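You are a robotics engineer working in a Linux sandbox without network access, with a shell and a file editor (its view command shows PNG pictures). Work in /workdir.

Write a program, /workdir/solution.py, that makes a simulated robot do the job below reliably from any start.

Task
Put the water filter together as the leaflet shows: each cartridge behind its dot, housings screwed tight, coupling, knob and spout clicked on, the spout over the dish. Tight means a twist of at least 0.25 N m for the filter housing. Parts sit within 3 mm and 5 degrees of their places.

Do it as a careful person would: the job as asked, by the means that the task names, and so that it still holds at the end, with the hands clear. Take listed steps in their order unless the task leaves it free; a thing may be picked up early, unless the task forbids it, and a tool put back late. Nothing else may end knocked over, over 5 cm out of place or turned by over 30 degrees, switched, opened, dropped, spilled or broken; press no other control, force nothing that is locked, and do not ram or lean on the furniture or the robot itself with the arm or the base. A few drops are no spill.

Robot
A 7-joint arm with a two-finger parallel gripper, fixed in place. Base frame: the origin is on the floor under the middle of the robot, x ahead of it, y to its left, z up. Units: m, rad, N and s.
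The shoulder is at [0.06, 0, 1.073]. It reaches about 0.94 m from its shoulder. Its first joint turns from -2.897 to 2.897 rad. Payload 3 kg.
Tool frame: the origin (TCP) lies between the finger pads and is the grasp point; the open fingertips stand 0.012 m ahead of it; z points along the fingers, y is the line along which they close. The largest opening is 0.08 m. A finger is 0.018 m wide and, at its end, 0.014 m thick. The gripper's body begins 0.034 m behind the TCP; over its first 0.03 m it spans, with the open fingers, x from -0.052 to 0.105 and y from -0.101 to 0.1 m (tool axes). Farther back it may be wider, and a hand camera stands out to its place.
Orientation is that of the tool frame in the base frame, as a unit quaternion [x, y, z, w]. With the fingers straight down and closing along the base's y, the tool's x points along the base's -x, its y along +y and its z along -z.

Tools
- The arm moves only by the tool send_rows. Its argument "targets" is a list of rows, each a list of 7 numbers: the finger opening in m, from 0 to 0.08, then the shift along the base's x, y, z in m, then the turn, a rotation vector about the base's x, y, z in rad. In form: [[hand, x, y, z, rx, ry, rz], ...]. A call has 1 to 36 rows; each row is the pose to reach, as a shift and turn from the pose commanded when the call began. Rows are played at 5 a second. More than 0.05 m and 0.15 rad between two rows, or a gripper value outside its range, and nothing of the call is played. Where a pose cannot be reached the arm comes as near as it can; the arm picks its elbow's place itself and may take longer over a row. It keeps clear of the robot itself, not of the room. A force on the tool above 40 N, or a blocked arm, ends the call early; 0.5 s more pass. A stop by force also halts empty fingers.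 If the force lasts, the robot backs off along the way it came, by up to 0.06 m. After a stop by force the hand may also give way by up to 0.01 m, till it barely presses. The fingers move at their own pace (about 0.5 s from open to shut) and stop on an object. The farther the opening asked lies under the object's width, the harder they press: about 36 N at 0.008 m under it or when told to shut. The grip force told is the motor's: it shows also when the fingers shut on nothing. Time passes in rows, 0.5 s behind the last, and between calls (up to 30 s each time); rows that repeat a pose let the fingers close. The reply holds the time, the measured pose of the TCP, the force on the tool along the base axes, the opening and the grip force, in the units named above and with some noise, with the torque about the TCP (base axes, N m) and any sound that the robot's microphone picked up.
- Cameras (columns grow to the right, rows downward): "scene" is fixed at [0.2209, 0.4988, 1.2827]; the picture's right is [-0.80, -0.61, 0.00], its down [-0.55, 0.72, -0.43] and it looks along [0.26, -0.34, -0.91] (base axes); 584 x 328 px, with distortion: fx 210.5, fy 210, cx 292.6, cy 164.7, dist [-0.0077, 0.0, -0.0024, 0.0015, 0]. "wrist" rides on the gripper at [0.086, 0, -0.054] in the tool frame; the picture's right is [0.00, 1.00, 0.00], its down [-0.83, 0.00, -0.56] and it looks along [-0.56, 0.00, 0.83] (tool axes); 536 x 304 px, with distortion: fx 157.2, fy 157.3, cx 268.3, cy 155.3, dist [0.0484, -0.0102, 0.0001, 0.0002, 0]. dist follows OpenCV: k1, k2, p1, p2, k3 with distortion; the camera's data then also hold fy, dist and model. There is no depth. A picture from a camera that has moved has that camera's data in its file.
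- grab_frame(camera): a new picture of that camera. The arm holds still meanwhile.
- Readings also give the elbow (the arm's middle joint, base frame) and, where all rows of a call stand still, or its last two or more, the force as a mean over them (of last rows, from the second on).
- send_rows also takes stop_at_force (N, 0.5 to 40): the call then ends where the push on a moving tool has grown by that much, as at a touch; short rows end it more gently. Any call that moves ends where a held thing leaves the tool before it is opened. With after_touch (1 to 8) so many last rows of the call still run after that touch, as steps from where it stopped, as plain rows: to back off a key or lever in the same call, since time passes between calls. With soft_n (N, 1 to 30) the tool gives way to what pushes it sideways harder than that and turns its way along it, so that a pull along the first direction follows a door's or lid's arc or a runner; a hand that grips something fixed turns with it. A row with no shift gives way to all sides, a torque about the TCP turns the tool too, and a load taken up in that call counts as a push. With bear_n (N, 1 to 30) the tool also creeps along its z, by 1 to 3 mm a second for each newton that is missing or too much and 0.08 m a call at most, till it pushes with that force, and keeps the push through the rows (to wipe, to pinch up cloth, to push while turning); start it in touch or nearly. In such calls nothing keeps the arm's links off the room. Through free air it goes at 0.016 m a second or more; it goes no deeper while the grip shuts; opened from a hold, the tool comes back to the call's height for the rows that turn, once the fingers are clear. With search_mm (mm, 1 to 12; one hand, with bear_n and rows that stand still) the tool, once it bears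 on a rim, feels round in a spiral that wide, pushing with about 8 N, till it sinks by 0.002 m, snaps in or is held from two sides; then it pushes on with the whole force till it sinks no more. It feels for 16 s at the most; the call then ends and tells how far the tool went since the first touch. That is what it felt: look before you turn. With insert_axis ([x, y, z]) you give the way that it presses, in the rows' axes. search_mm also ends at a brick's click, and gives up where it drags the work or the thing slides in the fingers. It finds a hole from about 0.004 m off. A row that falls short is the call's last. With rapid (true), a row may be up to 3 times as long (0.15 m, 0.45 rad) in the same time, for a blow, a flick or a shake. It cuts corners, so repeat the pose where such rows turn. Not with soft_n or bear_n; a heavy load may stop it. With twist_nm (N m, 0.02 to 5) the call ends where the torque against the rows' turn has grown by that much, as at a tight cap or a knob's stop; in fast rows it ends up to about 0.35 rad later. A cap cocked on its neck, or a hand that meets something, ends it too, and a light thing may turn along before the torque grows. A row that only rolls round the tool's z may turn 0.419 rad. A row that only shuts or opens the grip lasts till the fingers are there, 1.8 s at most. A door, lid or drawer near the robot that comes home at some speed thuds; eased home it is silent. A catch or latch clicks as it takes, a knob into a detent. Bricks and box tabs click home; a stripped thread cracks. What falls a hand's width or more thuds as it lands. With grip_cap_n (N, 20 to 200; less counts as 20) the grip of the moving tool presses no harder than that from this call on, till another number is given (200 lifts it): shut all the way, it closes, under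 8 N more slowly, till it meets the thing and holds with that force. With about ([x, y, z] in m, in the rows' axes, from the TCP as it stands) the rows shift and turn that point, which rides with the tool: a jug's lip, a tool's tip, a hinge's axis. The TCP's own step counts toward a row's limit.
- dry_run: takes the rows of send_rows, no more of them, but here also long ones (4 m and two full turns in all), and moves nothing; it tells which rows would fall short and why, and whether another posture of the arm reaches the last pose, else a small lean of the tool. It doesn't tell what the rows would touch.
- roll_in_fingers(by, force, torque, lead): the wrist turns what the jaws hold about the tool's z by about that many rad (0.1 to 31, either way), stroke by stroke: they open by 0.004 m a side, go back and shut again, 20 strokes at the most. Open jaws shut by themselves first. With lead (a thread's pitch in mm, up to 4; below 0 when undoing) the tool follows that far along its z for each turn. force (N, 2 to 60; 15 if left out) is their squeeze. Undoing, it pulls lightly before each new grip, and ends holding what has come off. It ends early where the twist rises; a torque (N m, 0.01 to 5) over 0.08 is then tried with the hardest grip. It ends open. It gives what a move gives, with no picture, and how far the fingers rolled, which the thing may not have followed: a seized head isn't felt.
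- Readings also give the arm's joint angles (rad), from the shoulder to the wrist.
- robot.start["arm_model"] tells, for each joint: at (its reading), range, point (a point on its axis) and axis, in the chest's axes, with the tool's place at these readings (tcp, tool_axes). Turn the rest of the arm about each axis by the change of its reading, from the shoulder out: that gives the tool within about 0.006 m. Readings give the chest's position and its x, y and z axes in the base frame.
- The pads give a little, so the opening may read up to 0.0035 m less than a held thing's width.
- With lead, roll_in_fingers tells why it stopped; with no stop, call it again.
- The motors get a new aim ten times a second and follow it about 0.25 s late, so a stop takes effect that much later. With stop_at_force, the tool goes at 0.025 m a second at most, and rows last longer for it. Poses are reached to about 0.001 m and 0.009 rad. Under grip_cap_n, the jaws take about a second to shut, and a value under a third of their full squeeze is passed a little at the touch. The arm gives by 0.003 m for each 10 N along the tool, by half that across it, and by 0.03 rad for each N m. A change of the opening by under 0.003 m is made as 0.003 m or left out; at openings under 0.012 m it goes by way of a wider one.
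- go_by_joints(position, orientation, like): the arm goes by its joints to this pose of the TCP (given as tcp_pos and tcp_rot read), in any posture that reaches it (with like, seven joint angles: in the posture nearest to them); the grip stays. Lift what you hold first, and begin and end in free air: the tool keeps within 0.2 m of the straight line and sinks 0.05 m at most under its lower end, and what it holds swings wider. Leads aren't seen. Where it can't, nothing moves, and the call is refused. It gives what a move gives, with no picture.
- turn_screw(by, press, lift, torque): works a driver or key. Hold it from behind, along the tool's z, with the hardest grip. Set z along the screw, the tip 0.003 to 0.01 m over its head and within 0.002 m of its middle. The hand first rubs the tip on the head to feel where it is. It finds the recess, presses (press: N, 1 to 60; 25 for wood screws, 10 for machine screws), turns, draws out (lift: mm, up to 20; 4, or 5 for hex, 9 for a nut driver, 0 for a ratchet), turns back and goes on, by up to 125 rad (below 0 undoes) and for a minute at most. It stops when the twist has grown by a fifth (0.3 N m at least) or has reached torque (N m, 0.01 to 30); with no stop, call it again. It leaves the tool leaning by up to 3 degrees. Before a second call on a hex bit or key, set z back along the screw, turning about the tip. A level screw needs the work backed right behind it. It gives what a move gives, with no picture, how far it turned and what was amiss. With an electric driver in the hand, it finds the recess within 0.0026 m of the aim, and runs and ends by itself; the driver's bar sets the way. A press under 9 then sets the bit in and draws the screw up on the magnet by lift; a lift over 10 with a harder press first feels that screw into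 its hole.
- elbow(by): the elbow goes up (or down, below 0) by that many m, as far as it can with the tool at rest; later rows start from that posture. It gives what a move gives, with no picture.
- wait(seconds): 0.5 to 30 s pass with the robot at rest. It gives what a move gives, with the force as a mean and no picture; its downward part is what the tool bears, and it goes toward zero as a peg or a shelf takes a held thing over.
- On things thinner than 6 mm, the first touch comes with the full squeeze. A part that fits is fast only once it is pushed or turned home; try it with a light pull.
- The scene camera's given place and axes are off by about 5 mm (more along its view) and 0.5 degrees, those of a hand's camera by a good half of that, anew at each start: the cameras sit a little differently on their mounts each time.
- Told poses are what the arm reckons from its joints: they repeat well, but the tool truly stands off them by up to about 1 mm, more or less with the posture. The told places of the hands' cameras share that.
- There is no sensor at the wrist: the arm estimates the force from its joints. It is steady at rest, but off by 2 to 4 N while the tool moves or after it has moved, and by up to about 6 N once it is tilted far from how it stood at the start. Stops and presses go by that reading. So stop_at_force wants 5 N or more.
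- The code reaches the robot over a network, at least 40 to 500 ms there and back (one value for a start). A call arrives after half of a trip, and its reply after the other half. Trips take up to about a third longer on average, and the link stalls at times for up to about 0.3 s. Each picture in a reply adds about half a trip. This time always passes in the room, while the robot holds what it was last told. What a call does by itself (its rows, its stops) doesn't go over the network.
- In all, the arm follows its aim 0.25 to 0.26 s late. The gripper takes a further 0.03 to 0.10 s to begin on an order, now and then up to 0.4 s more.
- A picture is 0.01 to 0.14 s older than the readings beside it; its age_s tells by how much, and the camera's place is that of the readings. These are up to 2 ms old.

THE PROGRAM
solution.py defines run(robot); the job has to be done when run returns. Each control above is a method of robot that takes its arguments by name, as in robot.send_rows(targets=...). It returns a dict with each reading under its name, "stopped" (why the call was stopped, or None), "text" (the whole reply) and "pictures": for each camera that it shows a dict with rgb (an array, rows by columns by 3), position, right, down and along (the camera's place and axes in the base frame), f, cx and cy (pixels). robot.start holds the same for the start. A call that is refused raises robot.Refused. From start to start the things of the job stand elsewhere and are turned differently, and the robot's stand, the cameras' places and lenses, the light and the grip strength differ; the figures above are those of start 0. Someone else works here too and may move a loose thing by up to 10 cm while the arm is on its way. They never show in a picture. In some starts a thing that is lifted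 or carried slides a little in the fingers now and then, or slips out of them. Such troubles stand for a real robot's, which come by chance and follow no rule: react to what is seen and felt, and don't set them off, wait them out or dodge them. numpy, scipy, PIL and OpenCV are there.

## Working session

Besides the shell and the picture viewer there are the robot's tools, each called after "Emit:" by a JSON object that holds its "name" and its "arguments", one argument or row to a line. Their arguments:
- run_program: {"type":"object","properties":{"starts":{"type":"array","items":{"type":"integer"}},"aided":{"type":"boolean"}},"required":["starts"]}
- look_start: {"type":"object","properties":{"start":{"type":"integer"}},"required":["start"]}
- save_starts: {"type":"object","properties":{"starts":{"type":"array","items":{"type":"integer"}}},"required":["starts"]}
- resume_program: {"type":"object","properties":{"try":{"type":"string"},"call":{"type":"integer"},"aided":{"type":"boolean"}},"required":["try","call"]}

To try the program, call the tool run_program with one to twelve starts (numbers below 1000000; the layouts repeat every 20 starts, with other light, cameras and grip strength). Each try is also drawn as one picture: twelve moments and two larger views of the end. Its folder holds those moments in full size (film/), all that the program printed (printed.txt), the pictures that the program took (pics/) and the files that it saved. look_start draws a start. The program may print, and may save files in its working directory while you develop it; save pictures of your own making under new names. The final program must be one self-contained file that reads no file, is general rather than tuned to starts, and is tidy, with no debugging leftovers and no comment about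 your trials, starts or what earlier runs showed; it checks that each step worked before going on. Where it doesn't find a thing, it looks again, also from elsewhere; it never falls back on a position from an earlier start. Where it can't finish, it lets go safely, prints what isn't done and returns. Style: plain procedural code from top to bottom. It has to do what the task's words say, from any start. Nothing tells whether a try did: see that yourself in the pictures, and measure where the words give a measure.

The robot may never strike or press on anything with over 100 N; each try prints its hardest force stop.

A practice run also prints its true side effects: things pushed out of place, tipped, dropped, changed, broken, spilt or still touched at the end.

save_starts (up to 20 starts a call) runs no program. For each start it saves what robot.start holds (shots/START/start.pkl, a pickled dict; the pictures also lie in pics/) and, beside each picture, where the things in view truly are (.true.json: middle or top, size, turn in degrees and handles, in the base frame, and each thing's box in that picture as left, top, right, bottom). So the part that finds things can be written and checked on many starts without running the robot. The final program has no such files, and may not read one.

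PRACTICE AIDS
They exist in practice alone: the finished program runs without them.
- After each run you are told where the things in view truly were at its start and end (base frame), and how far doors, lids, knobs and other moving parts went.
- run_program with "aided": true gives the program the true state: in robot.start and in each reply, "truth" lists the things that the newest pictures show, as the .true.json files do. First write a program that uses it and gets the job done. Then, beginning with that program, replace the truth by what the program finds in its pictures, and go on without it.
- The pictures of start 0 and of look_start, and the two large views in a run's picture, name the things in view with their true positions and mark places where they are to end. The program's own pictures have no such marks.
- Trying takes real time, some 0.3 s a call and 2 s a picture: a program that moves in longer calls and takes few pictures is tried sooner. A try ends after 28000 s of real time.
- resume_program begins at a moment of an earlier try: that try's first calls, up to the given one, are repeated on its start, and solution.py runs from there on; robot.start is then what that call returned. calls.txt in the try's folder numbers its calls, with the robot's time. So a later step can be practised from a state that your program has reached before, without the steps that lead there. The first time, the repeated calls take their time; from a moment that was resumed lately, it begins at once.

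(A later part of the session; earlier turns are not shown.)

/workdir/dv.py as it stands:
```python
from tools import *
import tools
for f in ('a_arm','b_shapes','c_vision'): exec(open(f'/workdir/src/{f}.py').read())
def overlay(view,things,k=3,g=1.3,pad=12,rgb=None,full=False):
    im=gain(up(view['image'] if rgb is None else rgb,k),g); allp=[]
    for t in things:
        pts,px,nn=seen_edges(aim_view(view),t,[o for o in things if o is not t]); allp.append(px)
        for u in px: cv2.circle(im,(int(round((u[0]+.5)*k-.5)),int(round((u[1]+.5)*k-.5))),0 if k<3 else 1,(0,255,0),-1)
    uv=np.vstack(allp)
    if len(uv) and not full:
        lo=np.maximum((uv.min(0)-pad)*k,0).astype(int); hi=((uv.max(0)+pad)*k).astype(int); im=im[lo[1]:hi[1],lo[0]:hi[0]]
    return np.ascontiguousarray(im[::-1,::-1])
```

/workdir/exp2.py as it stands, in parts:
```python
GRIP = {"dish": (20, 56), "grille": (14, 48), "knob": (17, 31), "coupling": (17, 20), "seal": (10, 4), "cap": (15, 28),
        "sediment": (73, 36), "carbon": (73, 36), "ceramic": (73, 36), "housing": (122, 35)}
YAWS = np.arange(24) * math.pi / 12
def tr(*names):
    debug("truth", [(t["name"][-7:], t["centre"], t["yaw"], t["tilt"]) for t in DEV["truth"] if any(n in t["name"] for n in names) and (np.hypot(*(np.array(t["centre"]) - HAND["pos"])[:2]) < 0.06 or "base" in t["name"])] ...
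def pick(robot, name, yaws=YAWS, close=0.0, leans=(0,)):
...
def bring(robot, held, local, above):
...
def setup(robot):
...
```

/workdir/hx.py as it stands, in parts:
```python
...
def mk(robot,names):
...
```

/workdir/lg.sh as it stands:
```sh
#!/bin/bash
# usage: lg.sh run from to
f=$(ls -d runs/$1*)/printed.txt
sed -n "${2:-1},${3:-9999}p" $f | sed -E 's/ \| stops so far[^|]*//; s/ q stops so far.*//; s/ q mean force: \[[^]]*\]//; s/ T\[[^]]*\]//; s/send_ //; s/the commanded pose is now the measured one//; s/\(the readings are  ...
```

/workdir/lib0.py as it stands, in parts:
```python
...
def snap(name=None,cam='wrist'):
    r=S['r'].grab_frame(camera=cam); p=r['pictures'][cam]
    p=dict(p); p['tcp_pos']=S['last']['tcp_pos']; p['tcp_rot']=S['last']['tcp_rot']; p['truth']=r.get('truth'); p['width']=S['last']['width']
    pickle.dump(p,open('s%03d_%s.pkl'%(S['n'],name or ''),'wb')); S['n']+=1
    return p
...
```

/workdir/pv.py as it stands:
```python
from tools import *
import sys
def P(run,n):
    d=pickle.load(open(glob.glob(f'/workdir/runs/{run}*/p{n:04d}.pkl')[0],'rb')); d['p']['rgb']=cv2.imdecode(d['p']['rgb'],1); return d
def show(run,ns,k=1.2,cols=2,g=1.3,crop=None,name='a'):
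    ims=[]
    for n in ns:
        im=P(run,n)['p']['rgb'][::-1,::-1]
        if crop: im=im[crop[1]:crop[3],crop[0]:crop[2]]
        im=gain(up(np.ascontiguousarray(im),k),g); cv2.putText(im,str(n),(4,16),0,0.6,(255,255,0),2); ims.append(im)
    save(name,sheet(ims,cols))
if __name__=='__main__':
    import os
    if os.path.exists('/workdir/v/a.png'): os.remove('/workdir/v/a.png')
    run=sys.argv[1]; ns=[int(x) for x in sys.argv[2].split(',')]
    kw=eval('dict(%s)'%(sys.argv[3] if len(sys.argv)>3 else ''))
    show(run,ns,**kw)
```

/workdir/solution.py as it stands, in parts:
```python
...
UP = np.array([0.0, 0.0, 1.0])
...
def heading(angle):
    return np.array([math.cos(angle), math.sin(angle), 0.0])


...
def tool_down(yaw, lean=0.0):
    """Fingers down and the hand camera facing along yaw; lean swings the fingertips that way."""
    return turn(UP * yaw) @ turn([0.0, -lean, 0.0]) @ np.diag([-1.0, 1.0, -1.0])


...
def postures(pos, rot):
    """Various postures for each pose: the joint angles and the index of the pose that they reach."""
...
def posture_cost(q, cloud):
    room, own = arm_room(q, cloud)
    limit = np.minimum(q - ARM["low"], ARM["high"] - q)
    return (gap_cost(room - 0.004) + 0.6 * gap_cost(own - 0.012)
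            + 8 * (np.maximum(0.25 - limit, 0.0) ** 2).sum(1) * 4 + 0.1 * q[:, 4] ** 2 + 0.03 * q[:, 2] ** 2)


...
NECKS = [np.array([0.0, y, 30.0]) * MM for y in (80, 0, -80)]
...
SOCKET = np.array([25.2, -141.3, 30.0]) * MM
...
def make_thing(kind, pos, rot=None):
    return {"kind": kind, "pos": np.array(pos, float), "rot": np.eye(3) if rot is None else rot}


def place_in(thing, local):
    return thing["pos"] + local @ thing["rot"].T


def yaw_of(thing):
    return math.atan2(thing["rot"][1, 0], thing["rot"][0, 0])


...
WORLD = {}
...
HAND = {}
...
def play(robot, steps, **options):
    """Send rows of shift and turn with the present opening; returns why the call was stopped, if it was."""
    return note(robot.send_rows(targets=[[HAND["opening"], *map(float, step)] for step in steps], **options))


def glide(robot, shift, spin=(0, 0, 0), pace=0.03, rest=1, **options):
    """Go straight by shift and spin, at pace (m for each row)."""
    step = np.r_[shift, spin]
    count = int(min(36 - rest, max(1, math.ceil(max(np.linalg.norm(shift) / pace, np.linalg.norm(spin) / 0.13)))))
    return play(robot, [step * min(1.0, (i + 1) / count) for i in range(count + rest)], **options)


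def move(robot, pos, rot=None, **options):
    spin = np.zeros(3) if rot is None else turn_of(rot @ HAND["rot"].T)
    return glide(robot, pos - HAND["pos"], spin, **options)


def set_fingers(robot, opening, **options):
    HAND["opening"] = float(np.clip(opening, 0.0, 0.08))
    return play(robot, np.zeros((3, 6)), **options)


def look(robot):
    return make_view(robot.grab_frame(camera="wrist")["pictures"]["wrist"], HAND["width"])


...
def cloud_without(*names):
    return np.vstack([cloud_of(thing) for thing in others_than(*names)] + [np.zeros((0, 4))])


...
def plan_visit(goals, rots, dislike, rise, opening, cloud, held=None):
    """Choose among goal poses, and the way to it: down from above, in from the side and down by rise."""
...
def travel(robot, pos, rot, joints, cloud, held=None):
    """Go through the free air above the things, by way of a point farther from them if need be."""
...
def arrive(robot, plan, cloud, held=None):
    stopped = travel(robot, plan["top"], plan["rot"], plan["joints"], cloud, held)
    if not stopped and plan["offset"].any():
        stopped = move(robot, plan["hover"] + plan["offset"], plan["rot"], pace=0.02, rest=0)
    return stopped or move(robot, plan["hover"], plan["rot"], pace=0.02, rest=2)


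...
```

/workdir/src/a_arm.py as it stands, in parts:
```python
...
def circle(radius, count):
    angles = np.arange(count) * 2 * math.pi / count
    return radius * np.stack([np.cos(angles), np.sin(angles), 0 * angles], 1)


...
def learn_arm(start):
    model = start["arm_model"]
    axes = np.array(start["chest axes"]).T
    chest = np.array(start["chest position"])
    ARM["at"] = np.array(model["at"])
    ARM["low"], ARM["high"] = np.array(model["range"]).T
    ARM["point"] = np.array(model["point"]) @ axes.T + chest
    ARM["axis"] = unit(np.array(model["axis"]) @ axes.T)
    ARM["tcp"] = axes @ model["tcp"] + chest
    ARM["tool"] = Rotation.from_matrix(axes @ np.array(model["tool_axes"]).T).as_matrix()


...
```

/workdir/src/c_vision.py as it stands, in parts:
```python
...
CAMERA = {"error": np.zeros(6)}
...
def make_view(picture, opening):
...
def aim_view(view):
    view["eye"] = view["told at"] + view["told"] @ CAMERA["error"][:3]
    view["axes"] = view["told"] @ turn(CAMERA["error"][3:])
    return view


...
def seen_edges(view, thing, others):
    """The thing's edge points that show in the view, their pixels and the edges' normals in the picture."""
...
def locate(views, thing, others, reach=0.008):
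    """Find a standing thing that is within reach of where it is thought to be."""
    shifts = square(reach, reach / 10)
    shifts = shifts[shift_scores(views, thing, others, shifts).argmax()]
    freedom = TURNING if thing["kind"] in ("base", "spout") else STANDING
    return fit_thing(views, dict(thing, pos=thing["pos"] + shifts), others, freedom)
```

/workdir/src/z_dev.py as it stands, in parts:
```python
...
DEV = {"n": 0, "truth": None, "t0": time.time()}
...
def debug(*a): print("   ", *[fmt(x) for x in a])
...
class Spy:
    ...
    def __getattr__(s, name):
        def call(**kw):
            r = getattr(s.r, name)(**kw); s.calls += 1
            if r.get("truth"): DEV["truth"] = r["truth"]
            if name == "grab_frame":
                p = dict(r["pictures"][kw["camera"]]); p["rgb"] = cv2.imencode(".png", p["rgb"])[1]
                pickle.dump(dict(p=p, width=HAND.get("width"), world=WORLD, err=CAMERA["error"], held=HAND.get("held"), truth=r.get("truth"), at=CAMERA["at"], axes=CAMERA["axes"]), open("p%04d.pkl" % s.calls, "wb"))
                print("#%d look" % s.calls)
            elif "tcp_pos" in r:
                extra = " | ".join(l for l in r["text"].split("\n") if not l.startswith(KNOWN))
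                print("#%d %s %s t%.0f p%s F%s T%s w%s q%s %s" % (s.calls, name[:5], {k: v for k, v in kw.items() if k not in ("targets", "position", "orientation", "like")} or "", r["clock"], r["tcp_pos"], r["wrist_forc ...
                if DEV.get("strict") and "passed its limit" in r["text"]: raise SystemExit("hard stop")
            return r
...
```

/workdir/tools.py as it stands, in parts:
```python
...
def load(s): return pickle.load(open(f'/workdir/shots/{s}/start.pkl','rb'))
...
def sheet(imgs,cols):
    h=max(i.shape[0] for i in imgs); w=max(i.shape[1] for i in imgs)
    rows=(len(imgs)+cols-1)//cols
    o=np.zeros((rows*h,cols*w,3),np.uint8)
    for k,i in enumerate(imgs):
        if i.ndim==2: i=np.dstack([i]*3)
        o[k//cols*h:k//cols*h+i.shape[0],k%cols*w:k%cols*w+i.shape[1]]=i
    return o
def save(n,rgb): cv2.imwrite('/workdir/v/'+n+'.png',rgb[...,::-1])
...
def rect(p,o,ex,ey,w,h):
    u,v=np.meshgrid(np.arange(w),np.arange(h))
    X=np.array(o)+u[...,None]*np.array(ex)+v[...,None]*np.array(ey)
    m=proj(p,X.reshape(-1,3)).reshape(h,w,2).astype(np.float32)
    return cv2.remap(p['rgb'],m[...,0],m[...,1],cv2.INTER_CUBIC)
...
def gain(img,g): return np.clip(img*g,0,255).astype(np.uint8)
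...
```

View /workdir/v/a.png

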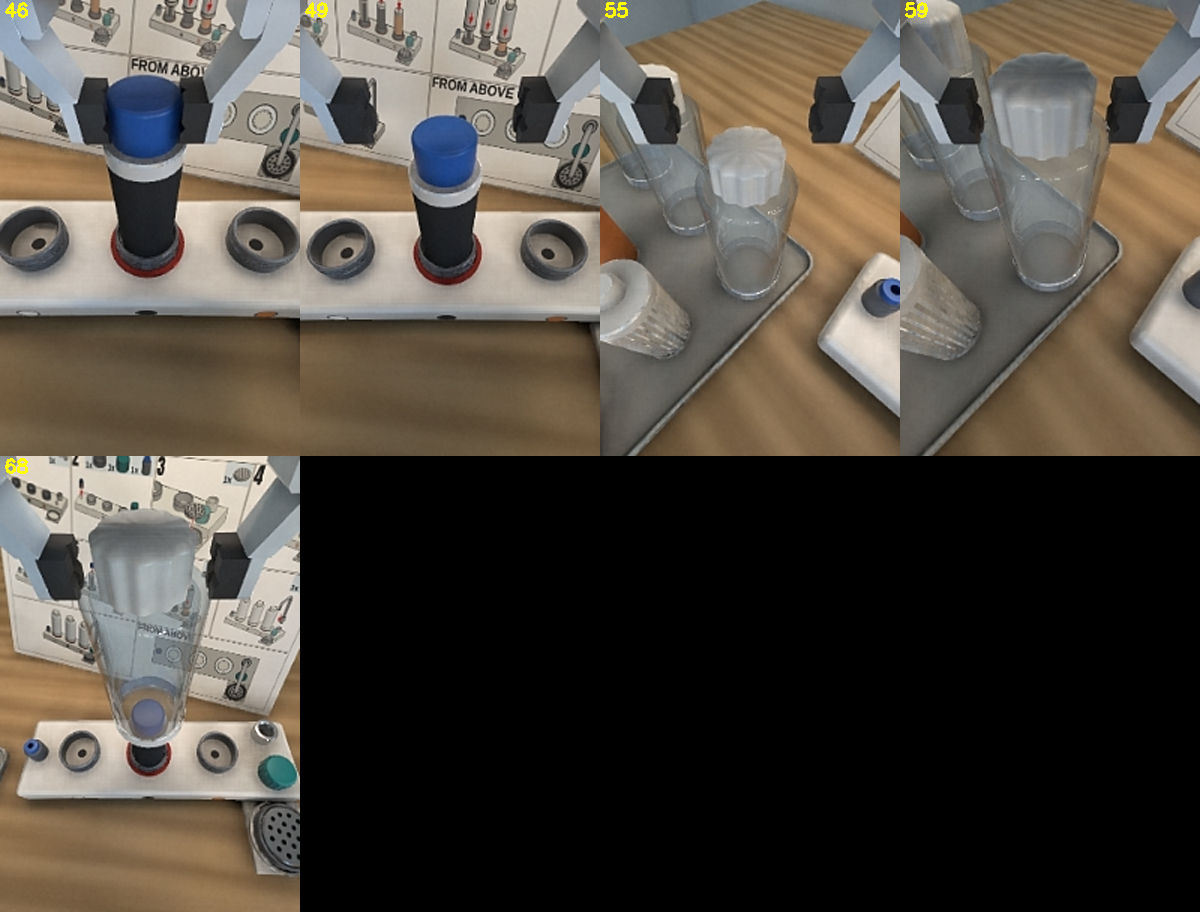

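```bash
cd /workdir; sed -i 's/"housing": (122, 35)/"housing": (128, 35)/' exp2.py
cat src/[a-d]_*.py src/z_dev.py consts.py exp2.py - > solution.py <<'E'
def near(kind, y): return min((n for n in WORLD if kind in n), key=lambda n: abs(WORLD[n]["pos"][1] - y))
def run(robot):
    robot = setup(robot); HAND["opening"] = 0.0; DEV["strict"] = 1
    b = WORLD["base"]
    WORLD[near("seal", 0.467)]["pos"] = place_in(b, NECKS[1]); WORLD["carbon"]["pos"] = place_in(b, NECKS[1]); WORLD[near("cap", -0.243)]["pos"] = place_in(b, NECKS[1] + 0.092 * UP)
    play(robot, np.zeros((8, 6)), bear_n=25); play(robot, np.zeros((12, 6)), bear_n=30); look(robot); tr("cap", "carbon")
    glide(robot, UP * 0.009, rest=2); glide(robot, UP * 0.004, rest=2); look(robot); tr("cap", "carbon"); glide(robot, -UP * 0.004, rest=2)
    set_fingers(robot, 0.05); glide(robot, UP * 0.07)
    name = near("housing", 0.376)
    held = pick(robot, name)
    plan, dz = bring(robot, held, NECKS[1] + UP * 0.004, 0.115)
    debug("dz", dz, HAND["pos"])
    glide(robot, UP * (dz + 0.025), pace=0.004, rest=2, stop_at_force=10); look(robot); tr("housing", "carbon", "cap")
    glide(robot, -UP * 0.03, pace=0.002, rest=2, stop_at_force=8); look(robot); tr("housing", "carbon", "base")
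E
```

```text
(no output)
```

Emit:
{"name": "resume_program", "arguments": {
  "try": "016_start0",
  "call": 197,
  "aided": true
}}

```text
start 0: the program ran to its end; ended at 385 s after 31 calls; force stops 1, the hardest at 40 N; side effects: filter housing2 is still touched; picture: runs/017_start0/film.png
truly, at the start (base frame, m): water filter base middle [0.464, 0.142, 0.744], turned -86.0 degrees; housing seal middle [0.297, 0.552, 0.734], turned -2.0 degrees; sediment cartridge middle [0.371, 0.384, 0.775], turned -2.0 degrees; cartridge cap middle [0.318, -0.104, 0.733], turned -5.0 degrees; housing seal middle [0.294, 0.467, 0.734], turned -2.0 degrees; carbon cartridge middle [0.376, 0.544, 0.775], turned -2.0 degrees; cartridge cap middle [0.312, -0.174, 0.733], turned -5.0 degrees; housing seal middle [0.291, 0.382, 0.734], turned -2.0 degrees; ceramic cartridge middle [0.374, 0.464, 0.775], turned -2.0 degrees; cartridge cap middle [0.306, -0.243, 0.733], turned -5.0 degrees; drip dish middle [0.392, -0.12, 0.733], turned -5.0 degrees; drip grille middle [0.382, -0.24, 0.736], turned -5.0 degrees; filter housing middle [0.457, 0.546, 0.79], turned -2.0 degrees; filter housing middle [0.453, 0.461, 0.79], turned -2.0 degrees; filter housing middle [0.45, 0.376, 0.79], turned -2.0 degrees; inlet coupling middle [0.471, -0.112, 0.738], turned -5.0 degrees
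truly, at the end (base frame, m): water filter base middle [0.465, 0.142, 0.744], turned -87.0 degrees; housing seal middle [0.297, 0.552, 0.734], turned -2.0 degrees; sediment cartridge middle [0.371, 0.384, 0.775], turned -2.0 degrees; cartridge cap middle [0.318, -0.104, 0.733], turned -5.0 degrees; housing seal middle [0.497, 0.156, 0.752], turned -29.0 degrees; carbon cartridge middle [0.496, 0.157, 0.801], turned 4.0 degrees; cartridge cap middle [0.312, -0.174, 0.733], turned -5.0 degrees; housing seal middle [0.291, 0.382, 0.734], turned -2.0 degrees; ceramic cartridge middle [0.374, 0.464, 0.775], turned -2.0 degrees; cartridge cap middle [0.496, 0.157, 0.851], turned 18.0 degrees; drip dish middle [0.427, 0.011, 0.737], turned 45.0 degrees; drip grille middle [0.427, 0.011, 0.746], turned -105.0 degrees; filter housing middle [0.457, 0.546, 0.79], turned -2.0 degrees; filter housing middle [0.453, 0.461, 0.79], turned -2.0 degrees; filter housing middle [0.496, 0.157, 0.828], turned -45.0 degrees; inlet coupling middle [0.489, 0.286, 0.764], turned 88.0 degrees
-0.2, -0.0, 2.4, 0.0, 1.0, 0.3] stops so far: 1, the hardest at 40 N
#21 send_  t368 p[0.4958, 0.1599, 0.9974] F[-0.1, 0.3, -3.1] T[0.03, -0.07, 0.04] w0.0352 q mean force: [-0.25, 0.09, -3.51] | stops so far: 1, the hardest at 40 N
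#22 look
    base [-0.8308, -0.4451, 0.0] 3.609 0.6137
    held [1.4728, -0.4176, -0.001] 0.441
    miss [0.6316, -0.6072, -114.9369]
    truth [('er base', [0.465, 0.142, 0.744], -87.0, 0), ('ng seal', [0.497, 0.156, 0.752], -29.0, 0), ('housing', [0.495, 0.159, 0.936], -45.0, 1)]
#23 send_  t370 p[0.4966, 0.1592, 0.997] F[-0.7, 0.2, -3.3] T[0.1, -0.14, 0.0] w0.0352 q mean force: [-0.67, 0.07, -3.06] | stops so far: 1, the hardest at 40 N
#24 look
    base [-0.3033, 0.2532, 0.0] 3.613 0.6533
    held [-0.8106, 0.4065, 0.0007] 0.3885
    miss [-2.258, -0.7955, -114.6205]
    truth [('er base', [0.465, 0.142, 0.744], -87.0, 0), ('ng seal', [0.497, 0.156, 0.752], -29.0, 0), ('housing', [0.496, 0.158, 0.935], -45.0, 1)]
#25 send_  t373 p[0.4944, 0.1577, 0.9974] F[-1.8, 1.2, -2.4] T[0.01, -0.27, -0.05] w0.0352 q mean force: [-1.58, 1.55, -2.75] | stops so far: 1, the hardest at 40 N
#26 look
    base [0.2059, -0.478, 0.0] 3.705 0.6313
    held [-0.0084, 0.437, 0.0007] 0.3694
    miss [0.8331, 0.4035, -115.1273]
    truth [('er base', [0.465, 0.142, 0.744], -87.0, 0), ('ng seal', [0.497, 0.156, 0.752], -29.0, 0), ('housing', [0.494, 0.156, 0.936], -45.0, 1)]
#27 send_  t375 p[0.4952, 0.1584, 0.997] F[-2.5, 0.7, -2.6] T[-0.04, -0.35, -0.06] w0.0352 q mean force: [-2.39, 0.79, -2.69] | stops so far: 1, the hardest at 40 N
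    dz -0.1151 [0.4952, 0.1584, 0.997]
#28 send_ {'stop_at_force': 10} t381 p[0.4955, 0.1586, 0.9077] F[-2.2, 1.4, -2.9] T[-0.07, -0.25, -0.09] w0.0352 q mean force: [-1.87, 1.12, -3.13] | stops so far: 1, the hardest at 40 N
#29 look
    truth [('ng seal', [0.497, 0.156, 0.752], -29.0, 0), ('rtridge', [0.496, 0.157, 0.801], 4.0, 0), ('dge cap', [0.496, 0.157, 0.851], 18.0, 0), ('housing', [0.495, 0.157, 0.846], -45.0, 1)]
#30 send_ {'stop_at_force': 8} t385 p[0.4972, 0.1575, 0.8895] F[-1.0, -2.5, -1.4] T[0.1, -0.22, 0.03] w0.0352 q stops so far: 1, the hardest at 40 N | stopped in row 12: the force on the tool changed by as much as was asked; the commanded pose now lies on the row's line, as far along as the tool got
#31 look
    truth [('er base', [0.465, 0.142, 0.744], -87.0, 0), ('ng seal', [0.497, 0.156, 0.752], -29.0, 0), ('rtridge', [0.496, 0.157, 0.801], 4.0, 0), ('housing', [0.496, 0.157, 0.828], -45.0, 0)]
```

```bash
cd /workdir; W=170 ./lg.sh 017 1 24; tail -3 runs/017_start0/calls.txt
```

```text
#1 {'bear_n': 25} t334 p[0.4971, 0.158, 0.8552] F[-3.8, -0.2, 25.4] w0.0264
#2 {'bear_n': 30} t338 p[0.4975, 0.1579, 0.8549] F[-4.1, -0.4, 30.7] w0.0264
    truth [('rtridge', [0.498, 0.157, 0.801], 4.0, 1), ('dge cap', [0.499, 0.157, 0.851], 17.0, 1)]
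#4  t340 p[0.4962, 0.1577, 0.8548] F[0.4, 1.0, 7.2] w0.0264
#5  t341 p[0.4948, 0.1575, 0.8549] F[-1.2, 0.6, 1.4] w0.0264
    truth [('rtridge', [0.496, 0.157, 0.801], 4.0, 0), ('dge cap', [0.497, 0.157, 0.851], 18.0, 0)]
#7  t344 p[0.495, 0.1574, 0.8548] F[-2.5, 0.9, 8.7] w0.0264
#8  t346 p[0.495, 0.1573, 0.855] F[-1.8, 0.8, -2.2] w0.0504
#9  t347 p[0.4935, 0.1576, 0.9193] F[-1.4, 1.8, -2.1] w0.0504
== pick housing 3
    lean 0
    plan 2.911e-08 45 [0.0, 0.0, 0.0] [0.7666, 0.3404, 0.0001, 2.2523, 0.0004, 0.5493, -0.0192] [0.7666, 0.1847, 0.0001, 2.2383, 0.0003, 0.7191, -0.0191]
#10  t349 p[0.4936, 0.1576, 0.9192] F[-1.4, 1.9, -2.1] w0.0534
    travel 0 False
#11 go_by  t352 p[0.4506, 0.375, 0.9274] F[-0.2, 1.0, -2.4] w0.0534 q[0.7, 0.2, 0.0, 2.2, -0.0, 0.7, -0.0] stops so far: 1, the hardest at 40 N
#12  t354 p[0.4492, 0.3766, 0.8817] F[-2.2, 0.6, -2.3] w0.0534
    q [0.735, 0.274, 0.033, 2.253, -0.014, 0.616, -0.007]
    found [-0.5373, 2.5905, 0.0] 0.5556
#14  t356 p[0.4501, 0.3789, 0.862] F[-2.3, 1.3, -1.6] w0.0534
#15 {'stop_at_force': 8} t358 p[0.449, 0.3789, 0.8521] F[-1.8, -0.2, -1.0] w0.0534
#16  t360 p[0.4491, 0.3788, 0.8523] F[-0.8, -0.2, -0.9] w0.0353
226 381.2 s grab_frame
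227 384.6 s send_rows
228 385.1 s grab_frame
```

```bash
cd /workdir
cat hx.py - > solution.py <<'E'
def run(robot):
    rows,rep=mk(robot,["housing","base"])
    def f(r): print("   ",r["joint angles"][6])
    rows(0.0,bear_n=8,n=4,pic=False)
    for i in range(2): f(rows(0.0,spin=(0,0,-1.1),n=8,bear_n=8,twist_nm=0.4))
    r=rep(robot.roll_in_fingers(by=3.0,force=25,torque=0.4,lead=3),"roll"); print(r["text"]); f(r)
    r=rep(robot.roll_in_fingers(by=20.0,force=25,torque=0.4,lead=3),"roll"); print(r["text"][-700:]); f(r)
E
```

```text
(no output)
```

Emit:
{"name": "resume_program", "arguments": {
  "try": "017_start0",
  "call": 227,
  "aided": true
}}

```text
start 0: the program ran to its end; ended at 473 s after 9 calls; force stops 1, the hardest at 58 N; side effects: none; picture: runs/018_start0/film.png
truly, at the start (base frame, m): water filter base middle [0.464, 0.142, 0.744], turned -86.0 degrees; housing seal middle [0.297, 0.552, 0.734], turned -2.0 degrees; sediment cartridge middle [0.371, 0.384, 0.775], turned -2.0 degrees; cartridge cap middle [0.318, -0.104, 0.733], turned -5.0 degrees; housing seal middle [0.294, 0.467, 0.734], turned -2.0 degrees; carbon cartridge middle [0.376, 0.544, 0.775], turned -2.0 degrees; cartridge cap middle [0.312, -0.174, 0.733], turned -5.0 degrees; housing seal middle [0.291, 0.382, 0.734], turned -2.0 degrees; ceramic cartridge middle [0.374, 0.464, 0.775], turned -2.0 degrees; cartridge cap middle [0.306, -0.243, 0.733], turned -5.0 degrees; drip dish middle [0.392, -0.12, 0.733], turned -5.0 degrees; drip grille middle [0.382, -0.24, 0.736], turned -5.0 degrees; filter housing middle [0.457, 0.546, 0.79], turned -2.0 degrees; filter housing middle [0.453, 0.461, 0.79], turned -2.0 degrees; filter housing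 middle [0.45, 0.376, 0.79], turned -2.0 degrees; inlet coupling middle [0.471, -0.112, 0.738], turned -5.0 degrees
truly, at the end (base frame, m): water filter base middle [0.465, 0.142, 0.744], turned -87.0 degrees; housing seal middle [0.297, 0.552, 0.734], turned -2.0 degrees; sediment cartridge middle [0.371, 0.384, 0.775], turned -2.0 degrees; cartridge cap middle [0.318, -0.104, 0.733], turned -5.0 degrees; housing seal middle [0.497, 0.157, 0.752], turned -29.0 degrees; carbon cartridge middle [0.497, 0.157, 0.801], turned 4.0 degrees; cartridge cap middle [0.312, -0.174, 0.733], turned -5.0 degrees; housing seal middle [0.291, 0.382, 0.734], turned -2.0 degrees; ceramic cartridge middle [0.374, 0.464, 0.775], turned -2.0 degrees; cartridge cap middle [0.498, 0.157, 0.851], turned 17.0 degrees; drip dish middle [0.427, 0.012, 0.737], turned 44.0 degrees; drip grille middle [0.428, 0.012, 0.746], turned -105.0 degrees; filter housing middle [0.457, 0.546, 0.79], turned -2.0 degrees; filter housing middle [0.453, 0.461, 0.79], turned -2.0 degrees; filter housing middle [0.496, 0.157, 0.82], turned 132.0 degrees; inlet coupling middle [0.489, 0.287, 0.764], turned 88.0 degrees
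.0, (0, 0, 0), {'bear_n': 8}) t387 [0.4968, 0.1579, 0.8893] [-0.1, -3.4, 6.9] T 0.06 w 0.0353 36.1 [] 
2 (0.0, (0, 0, 0), {'bear_n': 8, 'twist_nm': 0.4}) t390 [0.4966, 0.1577, 0.8886] [-1.6, -3.0, 8.4] T -0.02 w 0.0353 35.8 [('r base', [0.465, 0.142, 0.744], '', -87.0, 0), ('g seal', [0.497, 0.157, 0.752], [0.054, 0.054, 0.004], -29.0, 0), ('ousing', [0.496, 0.157, 0.827], '', -107.0, 0)] 
    1.386
3 (0.0, (0, 0, 0), {'bear_n': 8, 'twist_nm': 0.4}) t393 [0.4963, 0.157, 0.8867] [-3.6, 0.0, 0.4] T -0.04 w 0.0355 35.6 [('r base', [0.465, 0.142, 0.744], '', -86.0, 0), ('g seal', [0.497, 0.157, 0.752], [0.054, 0.054, 0.004], -29.0, 0), ('ousing', [0.496, 0.157, 0.827], '', -155.0, 0)] stopped in row 8: the force on the tool passed its limit at 58 N (the readings are from after the stop); the commanded pose is now the measured one
    2.107
4 roll t420 [0.4963, 0.1577, 0.8863] [0.3, 0.2, -2.9] T -0.04 w 0.0542 0.1 [('r base', [0.465, 0.142, 0.744], '', -86.0, 0), ('g seal', [0.497, 0.157, 0.752], [0.054, 0.054, 0.004], -29.0, 0), ('ousing', [0.496, 0.157, 0.826], '', 32.0, 0)] fingers rolled: 3.002 | strokes: 3
clock: 419.9
tcp_pos: [0.4963, 0.1577, 0.8863]
tcp_rot: [-0.168, 0.986, 0.016, -0.008]
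wrist_force: [0.3, 0.2, -2.9]
mean force: [0.27, 0.04, -2.88]
torque: [0.15, 0.0, -0.04]
width: 0.0542
gripper_force: 0.1
joint angles: [0.7, 0.093, -0.351, 2.512, 0.122, 0.555, -0.091]
elbow: [0.1601, 0.0471, 1.38]
chest position: [0.0, 0.0001, 1.073]
chest axes: [[1.0, 0.0, 0.0], [0.0, 1.0, 0.0], [0.0, 0.0, 1.0]]
stops so far: 2, the hardest at 58 N
fingers rolled: 3.002
strokes: 3
    -0.091
5 roll t472 [0.4967, 0.1576, 0.8812] [-1.5, -0.3, -2.0] T -0.06 w 0.0541 0.0 [('r base', [0.465, 0.142, 0.744], '', -87.0, 0), ('g seal', [0.497, 0.157, 0.752], [0.054, 0.054, 0.004], -29.0, 0), ('ousing', [0.496, 0.157, 0.82], '', 132.0, 0)] fingers rolled: 10.437 | strokes: 6 | stopped: the twist at the wrist rose to the torque asked for
clock: 472.1
tcp_pos: [0.4967, 0.1576, 0.8812]
tcp_rot: [0.133, 0.991, 0.013, -0.004]
wrist_force: [-1.5, -0.3, -2.0]
mean force: [-1.7, -0.07, -1.62]
torque: [0.07, -0.14, -0.06]
width: 0.0541
gripper_force: 0.0
joint angles: [0.407, 0.096, -0.061, 2.524, 0.066, 0.52, 0.555]
elbow: [0.165, 0.04, 1.3798]
chest position: [0.0, 0.0001, 1.073]
chest axes: [[1.0, 0.0, 0.0], [0.0, 1.0, 0.0], [0.0, 0.0, 1.0]]
stops so far: 2, the hardest at 58 N
fingers rolled: 10.437
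strokes: 6
stopped: the twist at the wrist rose to the torque asked for
    0.555
```

```bash
cd /workdir
tail -3 runs/018_start0/calls.txt; cat hx.py - > solution.py <<'E'
def run(robot):
    def st(o,a):
        r=robot.send_rows(targets=[[o,0,0,0,0,0,-a*min(1,(i+1)/2)] for i in range(5)])
        T=robot.grab_frame(camera="wrist")["truth"]
        q=r["tcp_rot"]
        print(round(np.degrees(2*np.arctan2(-q[0],q[1])),1),r["torque"][2],r["wrist_force"],[t["yaw"] for t in T if "base" in t["name"] or "housing" in t["name"] and t["centre"][2]>.8],[l for l in r["text"].split("\n") if l.startswith(("heard","stopped"))])
    st(0.054,0); st(0,0)
    for i in range(14): st(0,0.03 if i<8 else 0.06)
E
```

```text
234 420.3 s grab_frame
235 472.1 s roll_in_fingers
236 472.5 s grab_frame
```

Emit:
{"name": "resume_program", "arguments": {
  "try": "018_start0",
  "call": 235,
  "aided": true
}}

```text
start 0: the program ran to its end; ended at 512 s after 32 calls; force stops 1, the hardest at 58 N; side effects: filter housing2 is still touched; picture: runs/019_start0/film.png
truly, at the start (base frame, m): water filter base middle [0.464, 0.142, 0.744], turned -86.0 degrees; housing seal middle [0.297, 0.552, 0.734], turned -2.0 degrees; sediment cartridge middle [0.371, 0.384, 0.775], turned -2.0 degrees; cartridge cap middle [0.318, -0.104, 0.733], turned -5.0 degrees; housing seal middle [0.294, 0.467, 0.734], turned -2.0 degrees; carbon cartridge middle [0.376, 0.544, 0.775], turned -2.0 degrees; cartridge cap middle [0.312, -0.174, 0.733], turned -5.0 degrees; housing seal middle [0.291, 0.382, 0.734], turned -2.0 degrees; ceramic cartridge middle [0.374, 0.464, 0.775], turned -2.0 degrees; cartridge cap middle [0.306, -0.243, 0.733], turned -5.0 degrees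; drip dish middle [0.392, -0.12, 0.733], turned -5.0 degrees; drip grille middle [0.382, -0.24, 0.736], turned -5.0 degrees; filter housing middle [0.457, 0.546, 0.79], turned -2.0 degrees; filter housing middle [0.453, 0.461, 0.79], turned -2.0 degrees; filter housing middle [0.45, 0.376, 0.79], turned -2.0 degrees; inlet coupling middle [0.471, -0.112, 0.738], turned -5.0 degrees
truly, at the end (base frame, m): water filter base middle [0.465, 0.142, 0.744], turned -87.0 degrees; housing seal middle [0.297, 0.552, 0.734], turned -2.0 degrees; sediment cartridge middle [0.371, 0.384, 0.775], turned -2.0 degrees; cartridge cap middle [0.318, -0.104, 0.733], turned -5.0 degrees; housing seal middle [0.497, 0.157, 0.752], turned -31.0 degrees; carbon cartridge middle [0.497, 0.157, 0.801], turned 4.0 degrees; cartridge cap middle [0.312, -0.174, 0.733], turned -5.0 degrees; housing seal middle [0.291, 0.382, 0.734], turned -2.0 degrees; ceramic cartridge middle [0.374, 0.464, 0.775], turned -2.0 degrees; cartridge cap middle [0.498, 0.157, 0.851], turned 17.0 degrees; drip dish middle [0.427, 0.012, 0.737], turned 44.0 degrees; drip grille middle [0.428, 0.012, 0.746], turned -105.0 degrees; filter housing middle [0.457, 0.546, 0.79], turned -2.0 degrees; filter housing middle [0.453, 0.461, 0.79], turned -2.0 degrees; filter housing middle [0.496, 0.157, 0.82], turned 129.0 degrees; inlet coupling middle [0.489, 0.287, 0.764], turned 88.0 degrees
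-15.3 -0.04 [-1.5, -0.5, -1.9] [-87.0, 132.0] []
-15.3 0.04 [-1.7, -0.3, -2.0] [-87.0, 132.0] []
-15.8 0.54 [-1.8, 0.0, -1.8] [-87.0, 132.0] []
-17.4 0.71 [-2.0, 1.6, -3.3] [-87.0, 131.0] []
-18.9 0.68 [-2.5, -0.6, -2.6] [-87.0, 131.0] []
-20.5 0.55 [-2.0, 0.1, -0.8] [-87.0, 130.0] []
-22.5 0.42 [-0.8, -0.2, -1.9] [-87.0, 130.0] []
-24.5 0.65 [-2.1, 1.9, -3.6] [-87.0, 130.0] []
-26.1 0.65 [-2.6, 0.3, -3.3] [-87.0, 130.0] []
-28.0 0.44 [-1.3, 0.2, -1.9] [-87.0, 130.0] []
-31.3 0.51 [0.1, -1.1, -2.0] [-87.0, 130.0] []
-35.4 0.13 [-2.6, 3.4, -0.6] [-87.0, 130.0] []
-38.4 0.29 [0.6, -0.1, -1.0] [-87.0, 129.0] []
-41.2 0.71 [-3.4, 3.3, -2.0] [-87.0, 129.0] []
-45.0 0.57 [-1.6, 0.5, -1.7] [-87.0, 129.0] []
-48.4 0.59 [-2.6, 4.4, -0.6] [-87.0, 129.0] []
```

```bash
cd /workdir
python3 - <<'E'
from tools import *
import os
if os.path.exists('v/a.png'): os.remove('v/a.png')
ims=[]
for s in range(20):
    p=load(s)['pictures']['scene']
    im=rect(p,[0.95,0.85,0.72],[0,-0.005,0],[-0.005,0,0],300,190).copy()
    cv2.putText(im,str(s),(4,16),0,0.6,(255,255,0),2); ims.append(im)
save('a',sheet(ims,4))
m=load(0)['arm_model']; print(m['range'])
print(np.round([load(s)['tcp_pos'] for s in range(20)],2).tolist())
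E
```

```text
[[-2.86234, 2.86234], [-1.72788, 1.72788], [-2.86234, 2.86234], [0.10472, 3.03687], [-2.86234, 2.86234], [-0.57596, 3.12414], [-3.64774, 2.07694]]
[[0.15, 0.35, 1.04], [0.41, 0.23, 1.0], [0.26, 0.41, 0.99], [0.02, 0.39, 1.06], [0.22, 0.47, 0.99], [0.4, 0.11, 1.02], [0.53, -0.0, 1.0], [0.42, 0.12, 1.06], [0.21, 0.38, 0.97], [0.33, 0.45, 1.05], [0.48, -0.07, 0.97], [0.21, 0.33, 0.99], [0.48, 0.09, 0.97], [0.5, 0.01, 1.07], [0.31, 0.46, 1.0], [0.48, -0.09, 0.99], [0.2, 0.48, 1.05], [0.53, 0.07, 1.07], [0.53, 0.04, 0.97], [0.43, 0.36, 0.99]]
```

View /workdir/v/a.png

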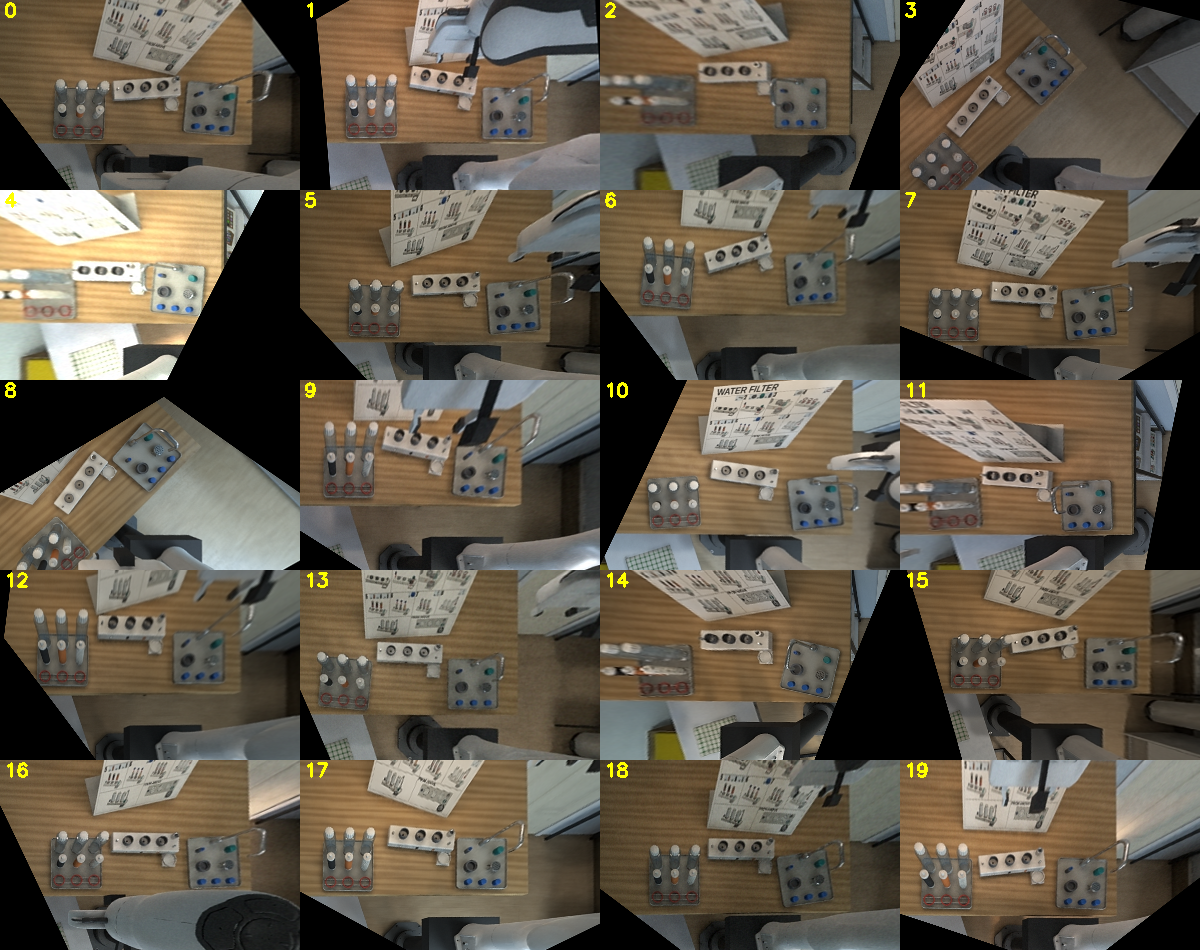

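```bash
cd /workdir
cat > ov.py <<'E'
from dv import *
from pv import P
import os
def V(run,n):
    d=P(run,n); CAMERA['at']=d['at']; CAMERA['axes']=d['axes']; CAMERA['error']=d['err']
    v=make_view(d['p'],d['width']); v['rgb']=d['p']['rgb']; return v,d
def crop(v,things,size=320,pad=8,g=1.3,dots=True):
    allp=[seen_edges(aim_view(v),t,[o for o in things if o is not t])[1] for t in things]
    uv=allp[0] if len(allp[0]) else np.array([[0,0],[535,303.]])
    c=(uv.min(0)+uv.max(0))/2; h=np.ptp(uv,axis=0).max()/2+pad; k=size/(2*h)
    M=np.array([[-k,0,size/2+k*c[0]],[0,-k,size/2+k*c[1]]])
    im=gain(cv2.warpAffine(v.get('rgb',v['image']),M,(size,size),flags=cv2.INTER_CUBIC),g)
    if dots:
        for u in np.vstack(allp): cv2.circle(im,tuple(np.round((M[:,:2]@u+M[:,2])*16).astype(int).tolist()),14,(0,255,0),-1,cv2.LINE_AA,4)
    return im
def label(im,t): cv2.putText(im,str(t),(3,13),0,0.45,(255,255,0),1,cv2.LINE_AA); return im
def out(ims,cols):
    if os.path.exists('/workdir/v/a.png'): os.remove('/workdir/v/a.png')
    save('a',sheet(ims,cols))
E
python3 - <<'E'
from ov import *
ims=[]
for run,ns,name in (('006',(5,9),'dish'),('006',(30,34),'knob'),('006',(61,65),'coupling'),('006',(92,96),'grille'),('016',(26,30),'cap 3'),('010',(4,8),'seal 2')):
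    for n in ns:
        v,d=V(run,n); t,sh=locate([v],d['world'][name],[],0.005)
        ims.append(label(crop(v,[t]),'%s %.2f %s'%(name,sh,np.round((t['pos']-d['world'][name]['pos'])[:2]*1e3,1))))
out(ims,4)
E
```

```text
(no output)
```

View /workdir/v/a.png

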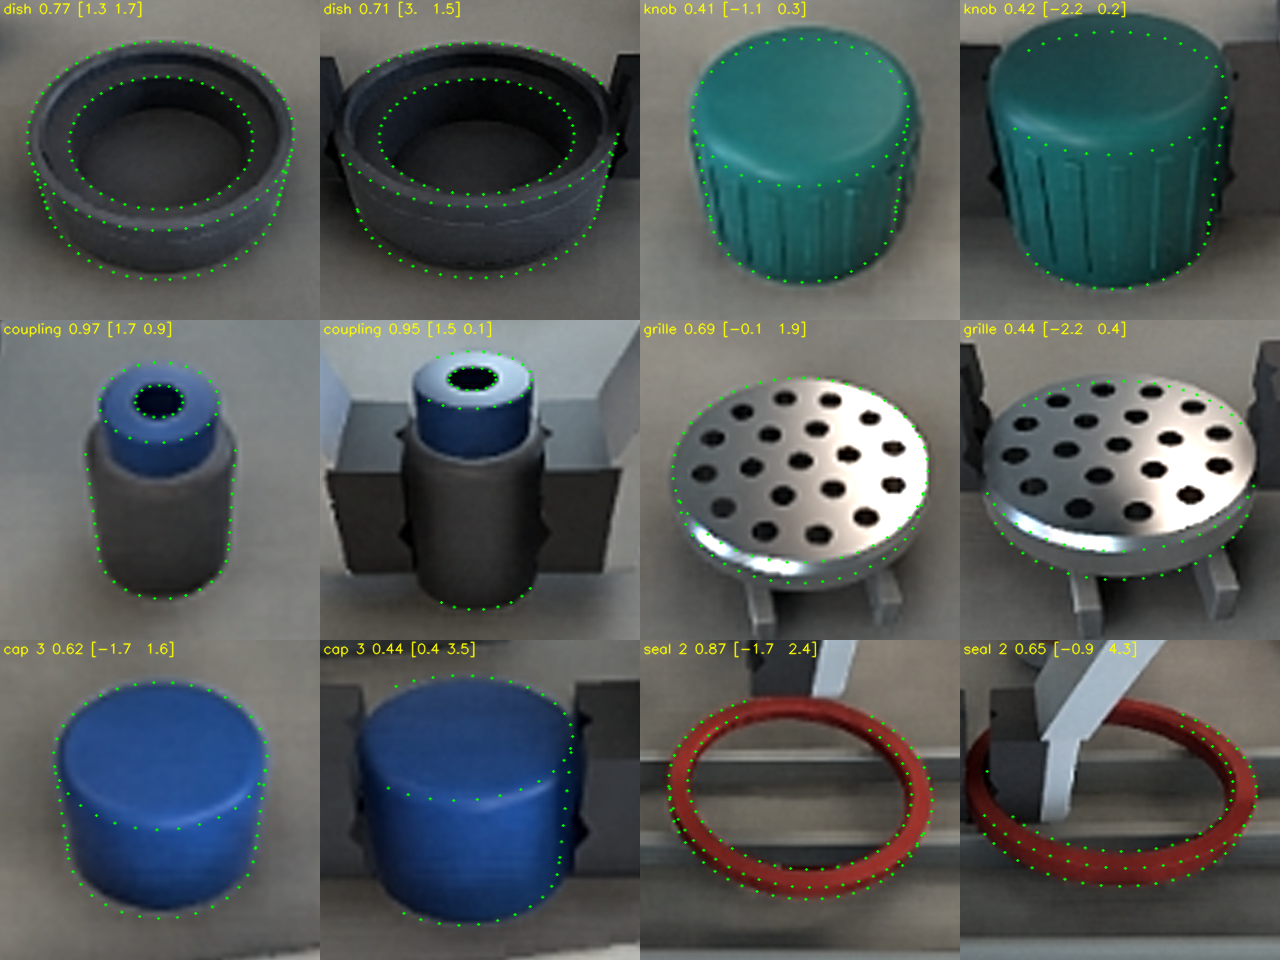

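```bash
cd /workdir; cat src/[a-d]_*.py src/z_dev.py consts.py exp2.py - > solution.py <<'E'
def near(kind, y): return min((n for n in WORLD if kind in n), key=lambda n: abs(WORLD[n]["pos"][1] - y))
def run(robot):
    robot = setup(robot); HAND["opening"] = 0.054; DEV["strict"] = 1
    b = WORLD["base"]
    WORLD[near("seal", 0.467)]["pos"] = place_in(b, NECKS[1]); WORLD["carbon"]["pos"] = place_in(b, NECKS[1]); WORLD[near("cap", -0.243)]["pos"] = place_in(b, NECKS[1] + 0.092 * UP)
    WORLD[near("housing", 0.376)]["pos"] = place_in(b, NECKS[1] + 0.004 * UP)
    glide(robot, UP * 0.1)
    sp = WORLD["spout"]; y0 = yaw_of(sp); cloud = cloud_without()
    for dy, back, z in ((0, 0.06, 0.97), (1.57, 0.03, 0.94), (-1.57, 0.03, 0.94), (2.4, 0.02, 0.94)):
        pos = sp["pos"] - 0.04 * heading(y0) - back * heading(y0 + dy); pos[2] = z; rot = tool_down(y0 + dy, 0.25)
        q, i = postures(pos[None], rot[None]); q = q[posture_cost(q, cloud).argmin()]
        travel(robot, pos, rot, q, cloud); play(robot, np.zeros((2, 6))); look(robot)
    cands = [(d, l) for d in (0, 0.15, -0.15, 0.3, -0.3) for l in (0.055, 0.2, -0.1, -0.25)]
    rots = np.array([tool_down(y0 + math.pi + d, -l) for d, l in cands]); goal = place_in(sp, 0.145 * UP)
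    cloud = cloud_without("spout")
    plan = plan_visit(np.tile(goal, (len(rots), 1)), rots, np.array([3 * abs(d) + 2 * abs(l - 0.055) for d, l in cands]), 0.05, 0.04, cloud)
    debug("plan", plan["cost"], cands[plan["choice"]], plan["offset"], plan["final"], plan["joints"])
    set_fingers(robot, 0.04); arrive(robot, plan, cloud); look(robot)
    move(robot, goal, plan["rot"], pace=0.005, rest=2, stop_at_force=8); look(robot); tr("spout")
    set_fingers(robot, 0.0); look(robot); tr("spout")
    held = make_thing("spout", (sp["pos"] - HAND["pos"]) @ HAND["rot"], HAND["rot"].T @ sp["rot"]); HAND["held"] = held
    glide(robot, sp["rot"][:, 2] * 0.03, pace=0.004, rest=2, stop_at_force=10); look(robot); tr("spout")
    del WORLD["spout"]; glide(robot, UP * 0.15)
    rot = b["rot"] @ held["rot"].T; goal = place_in(b, SOCKET) - rot @ held["pos"]
    plan = plan_visit(goal[None], rot[None], np.zeros(1), 0.021, 0.02, cloud, held)
    debug("plan", plan["cost"], plan["offset"], plan["final"], plan["joints"])
    arrive(robot, plan, cloud, held); look(robot); tr("spout")
E
```

```text
(no output)
```

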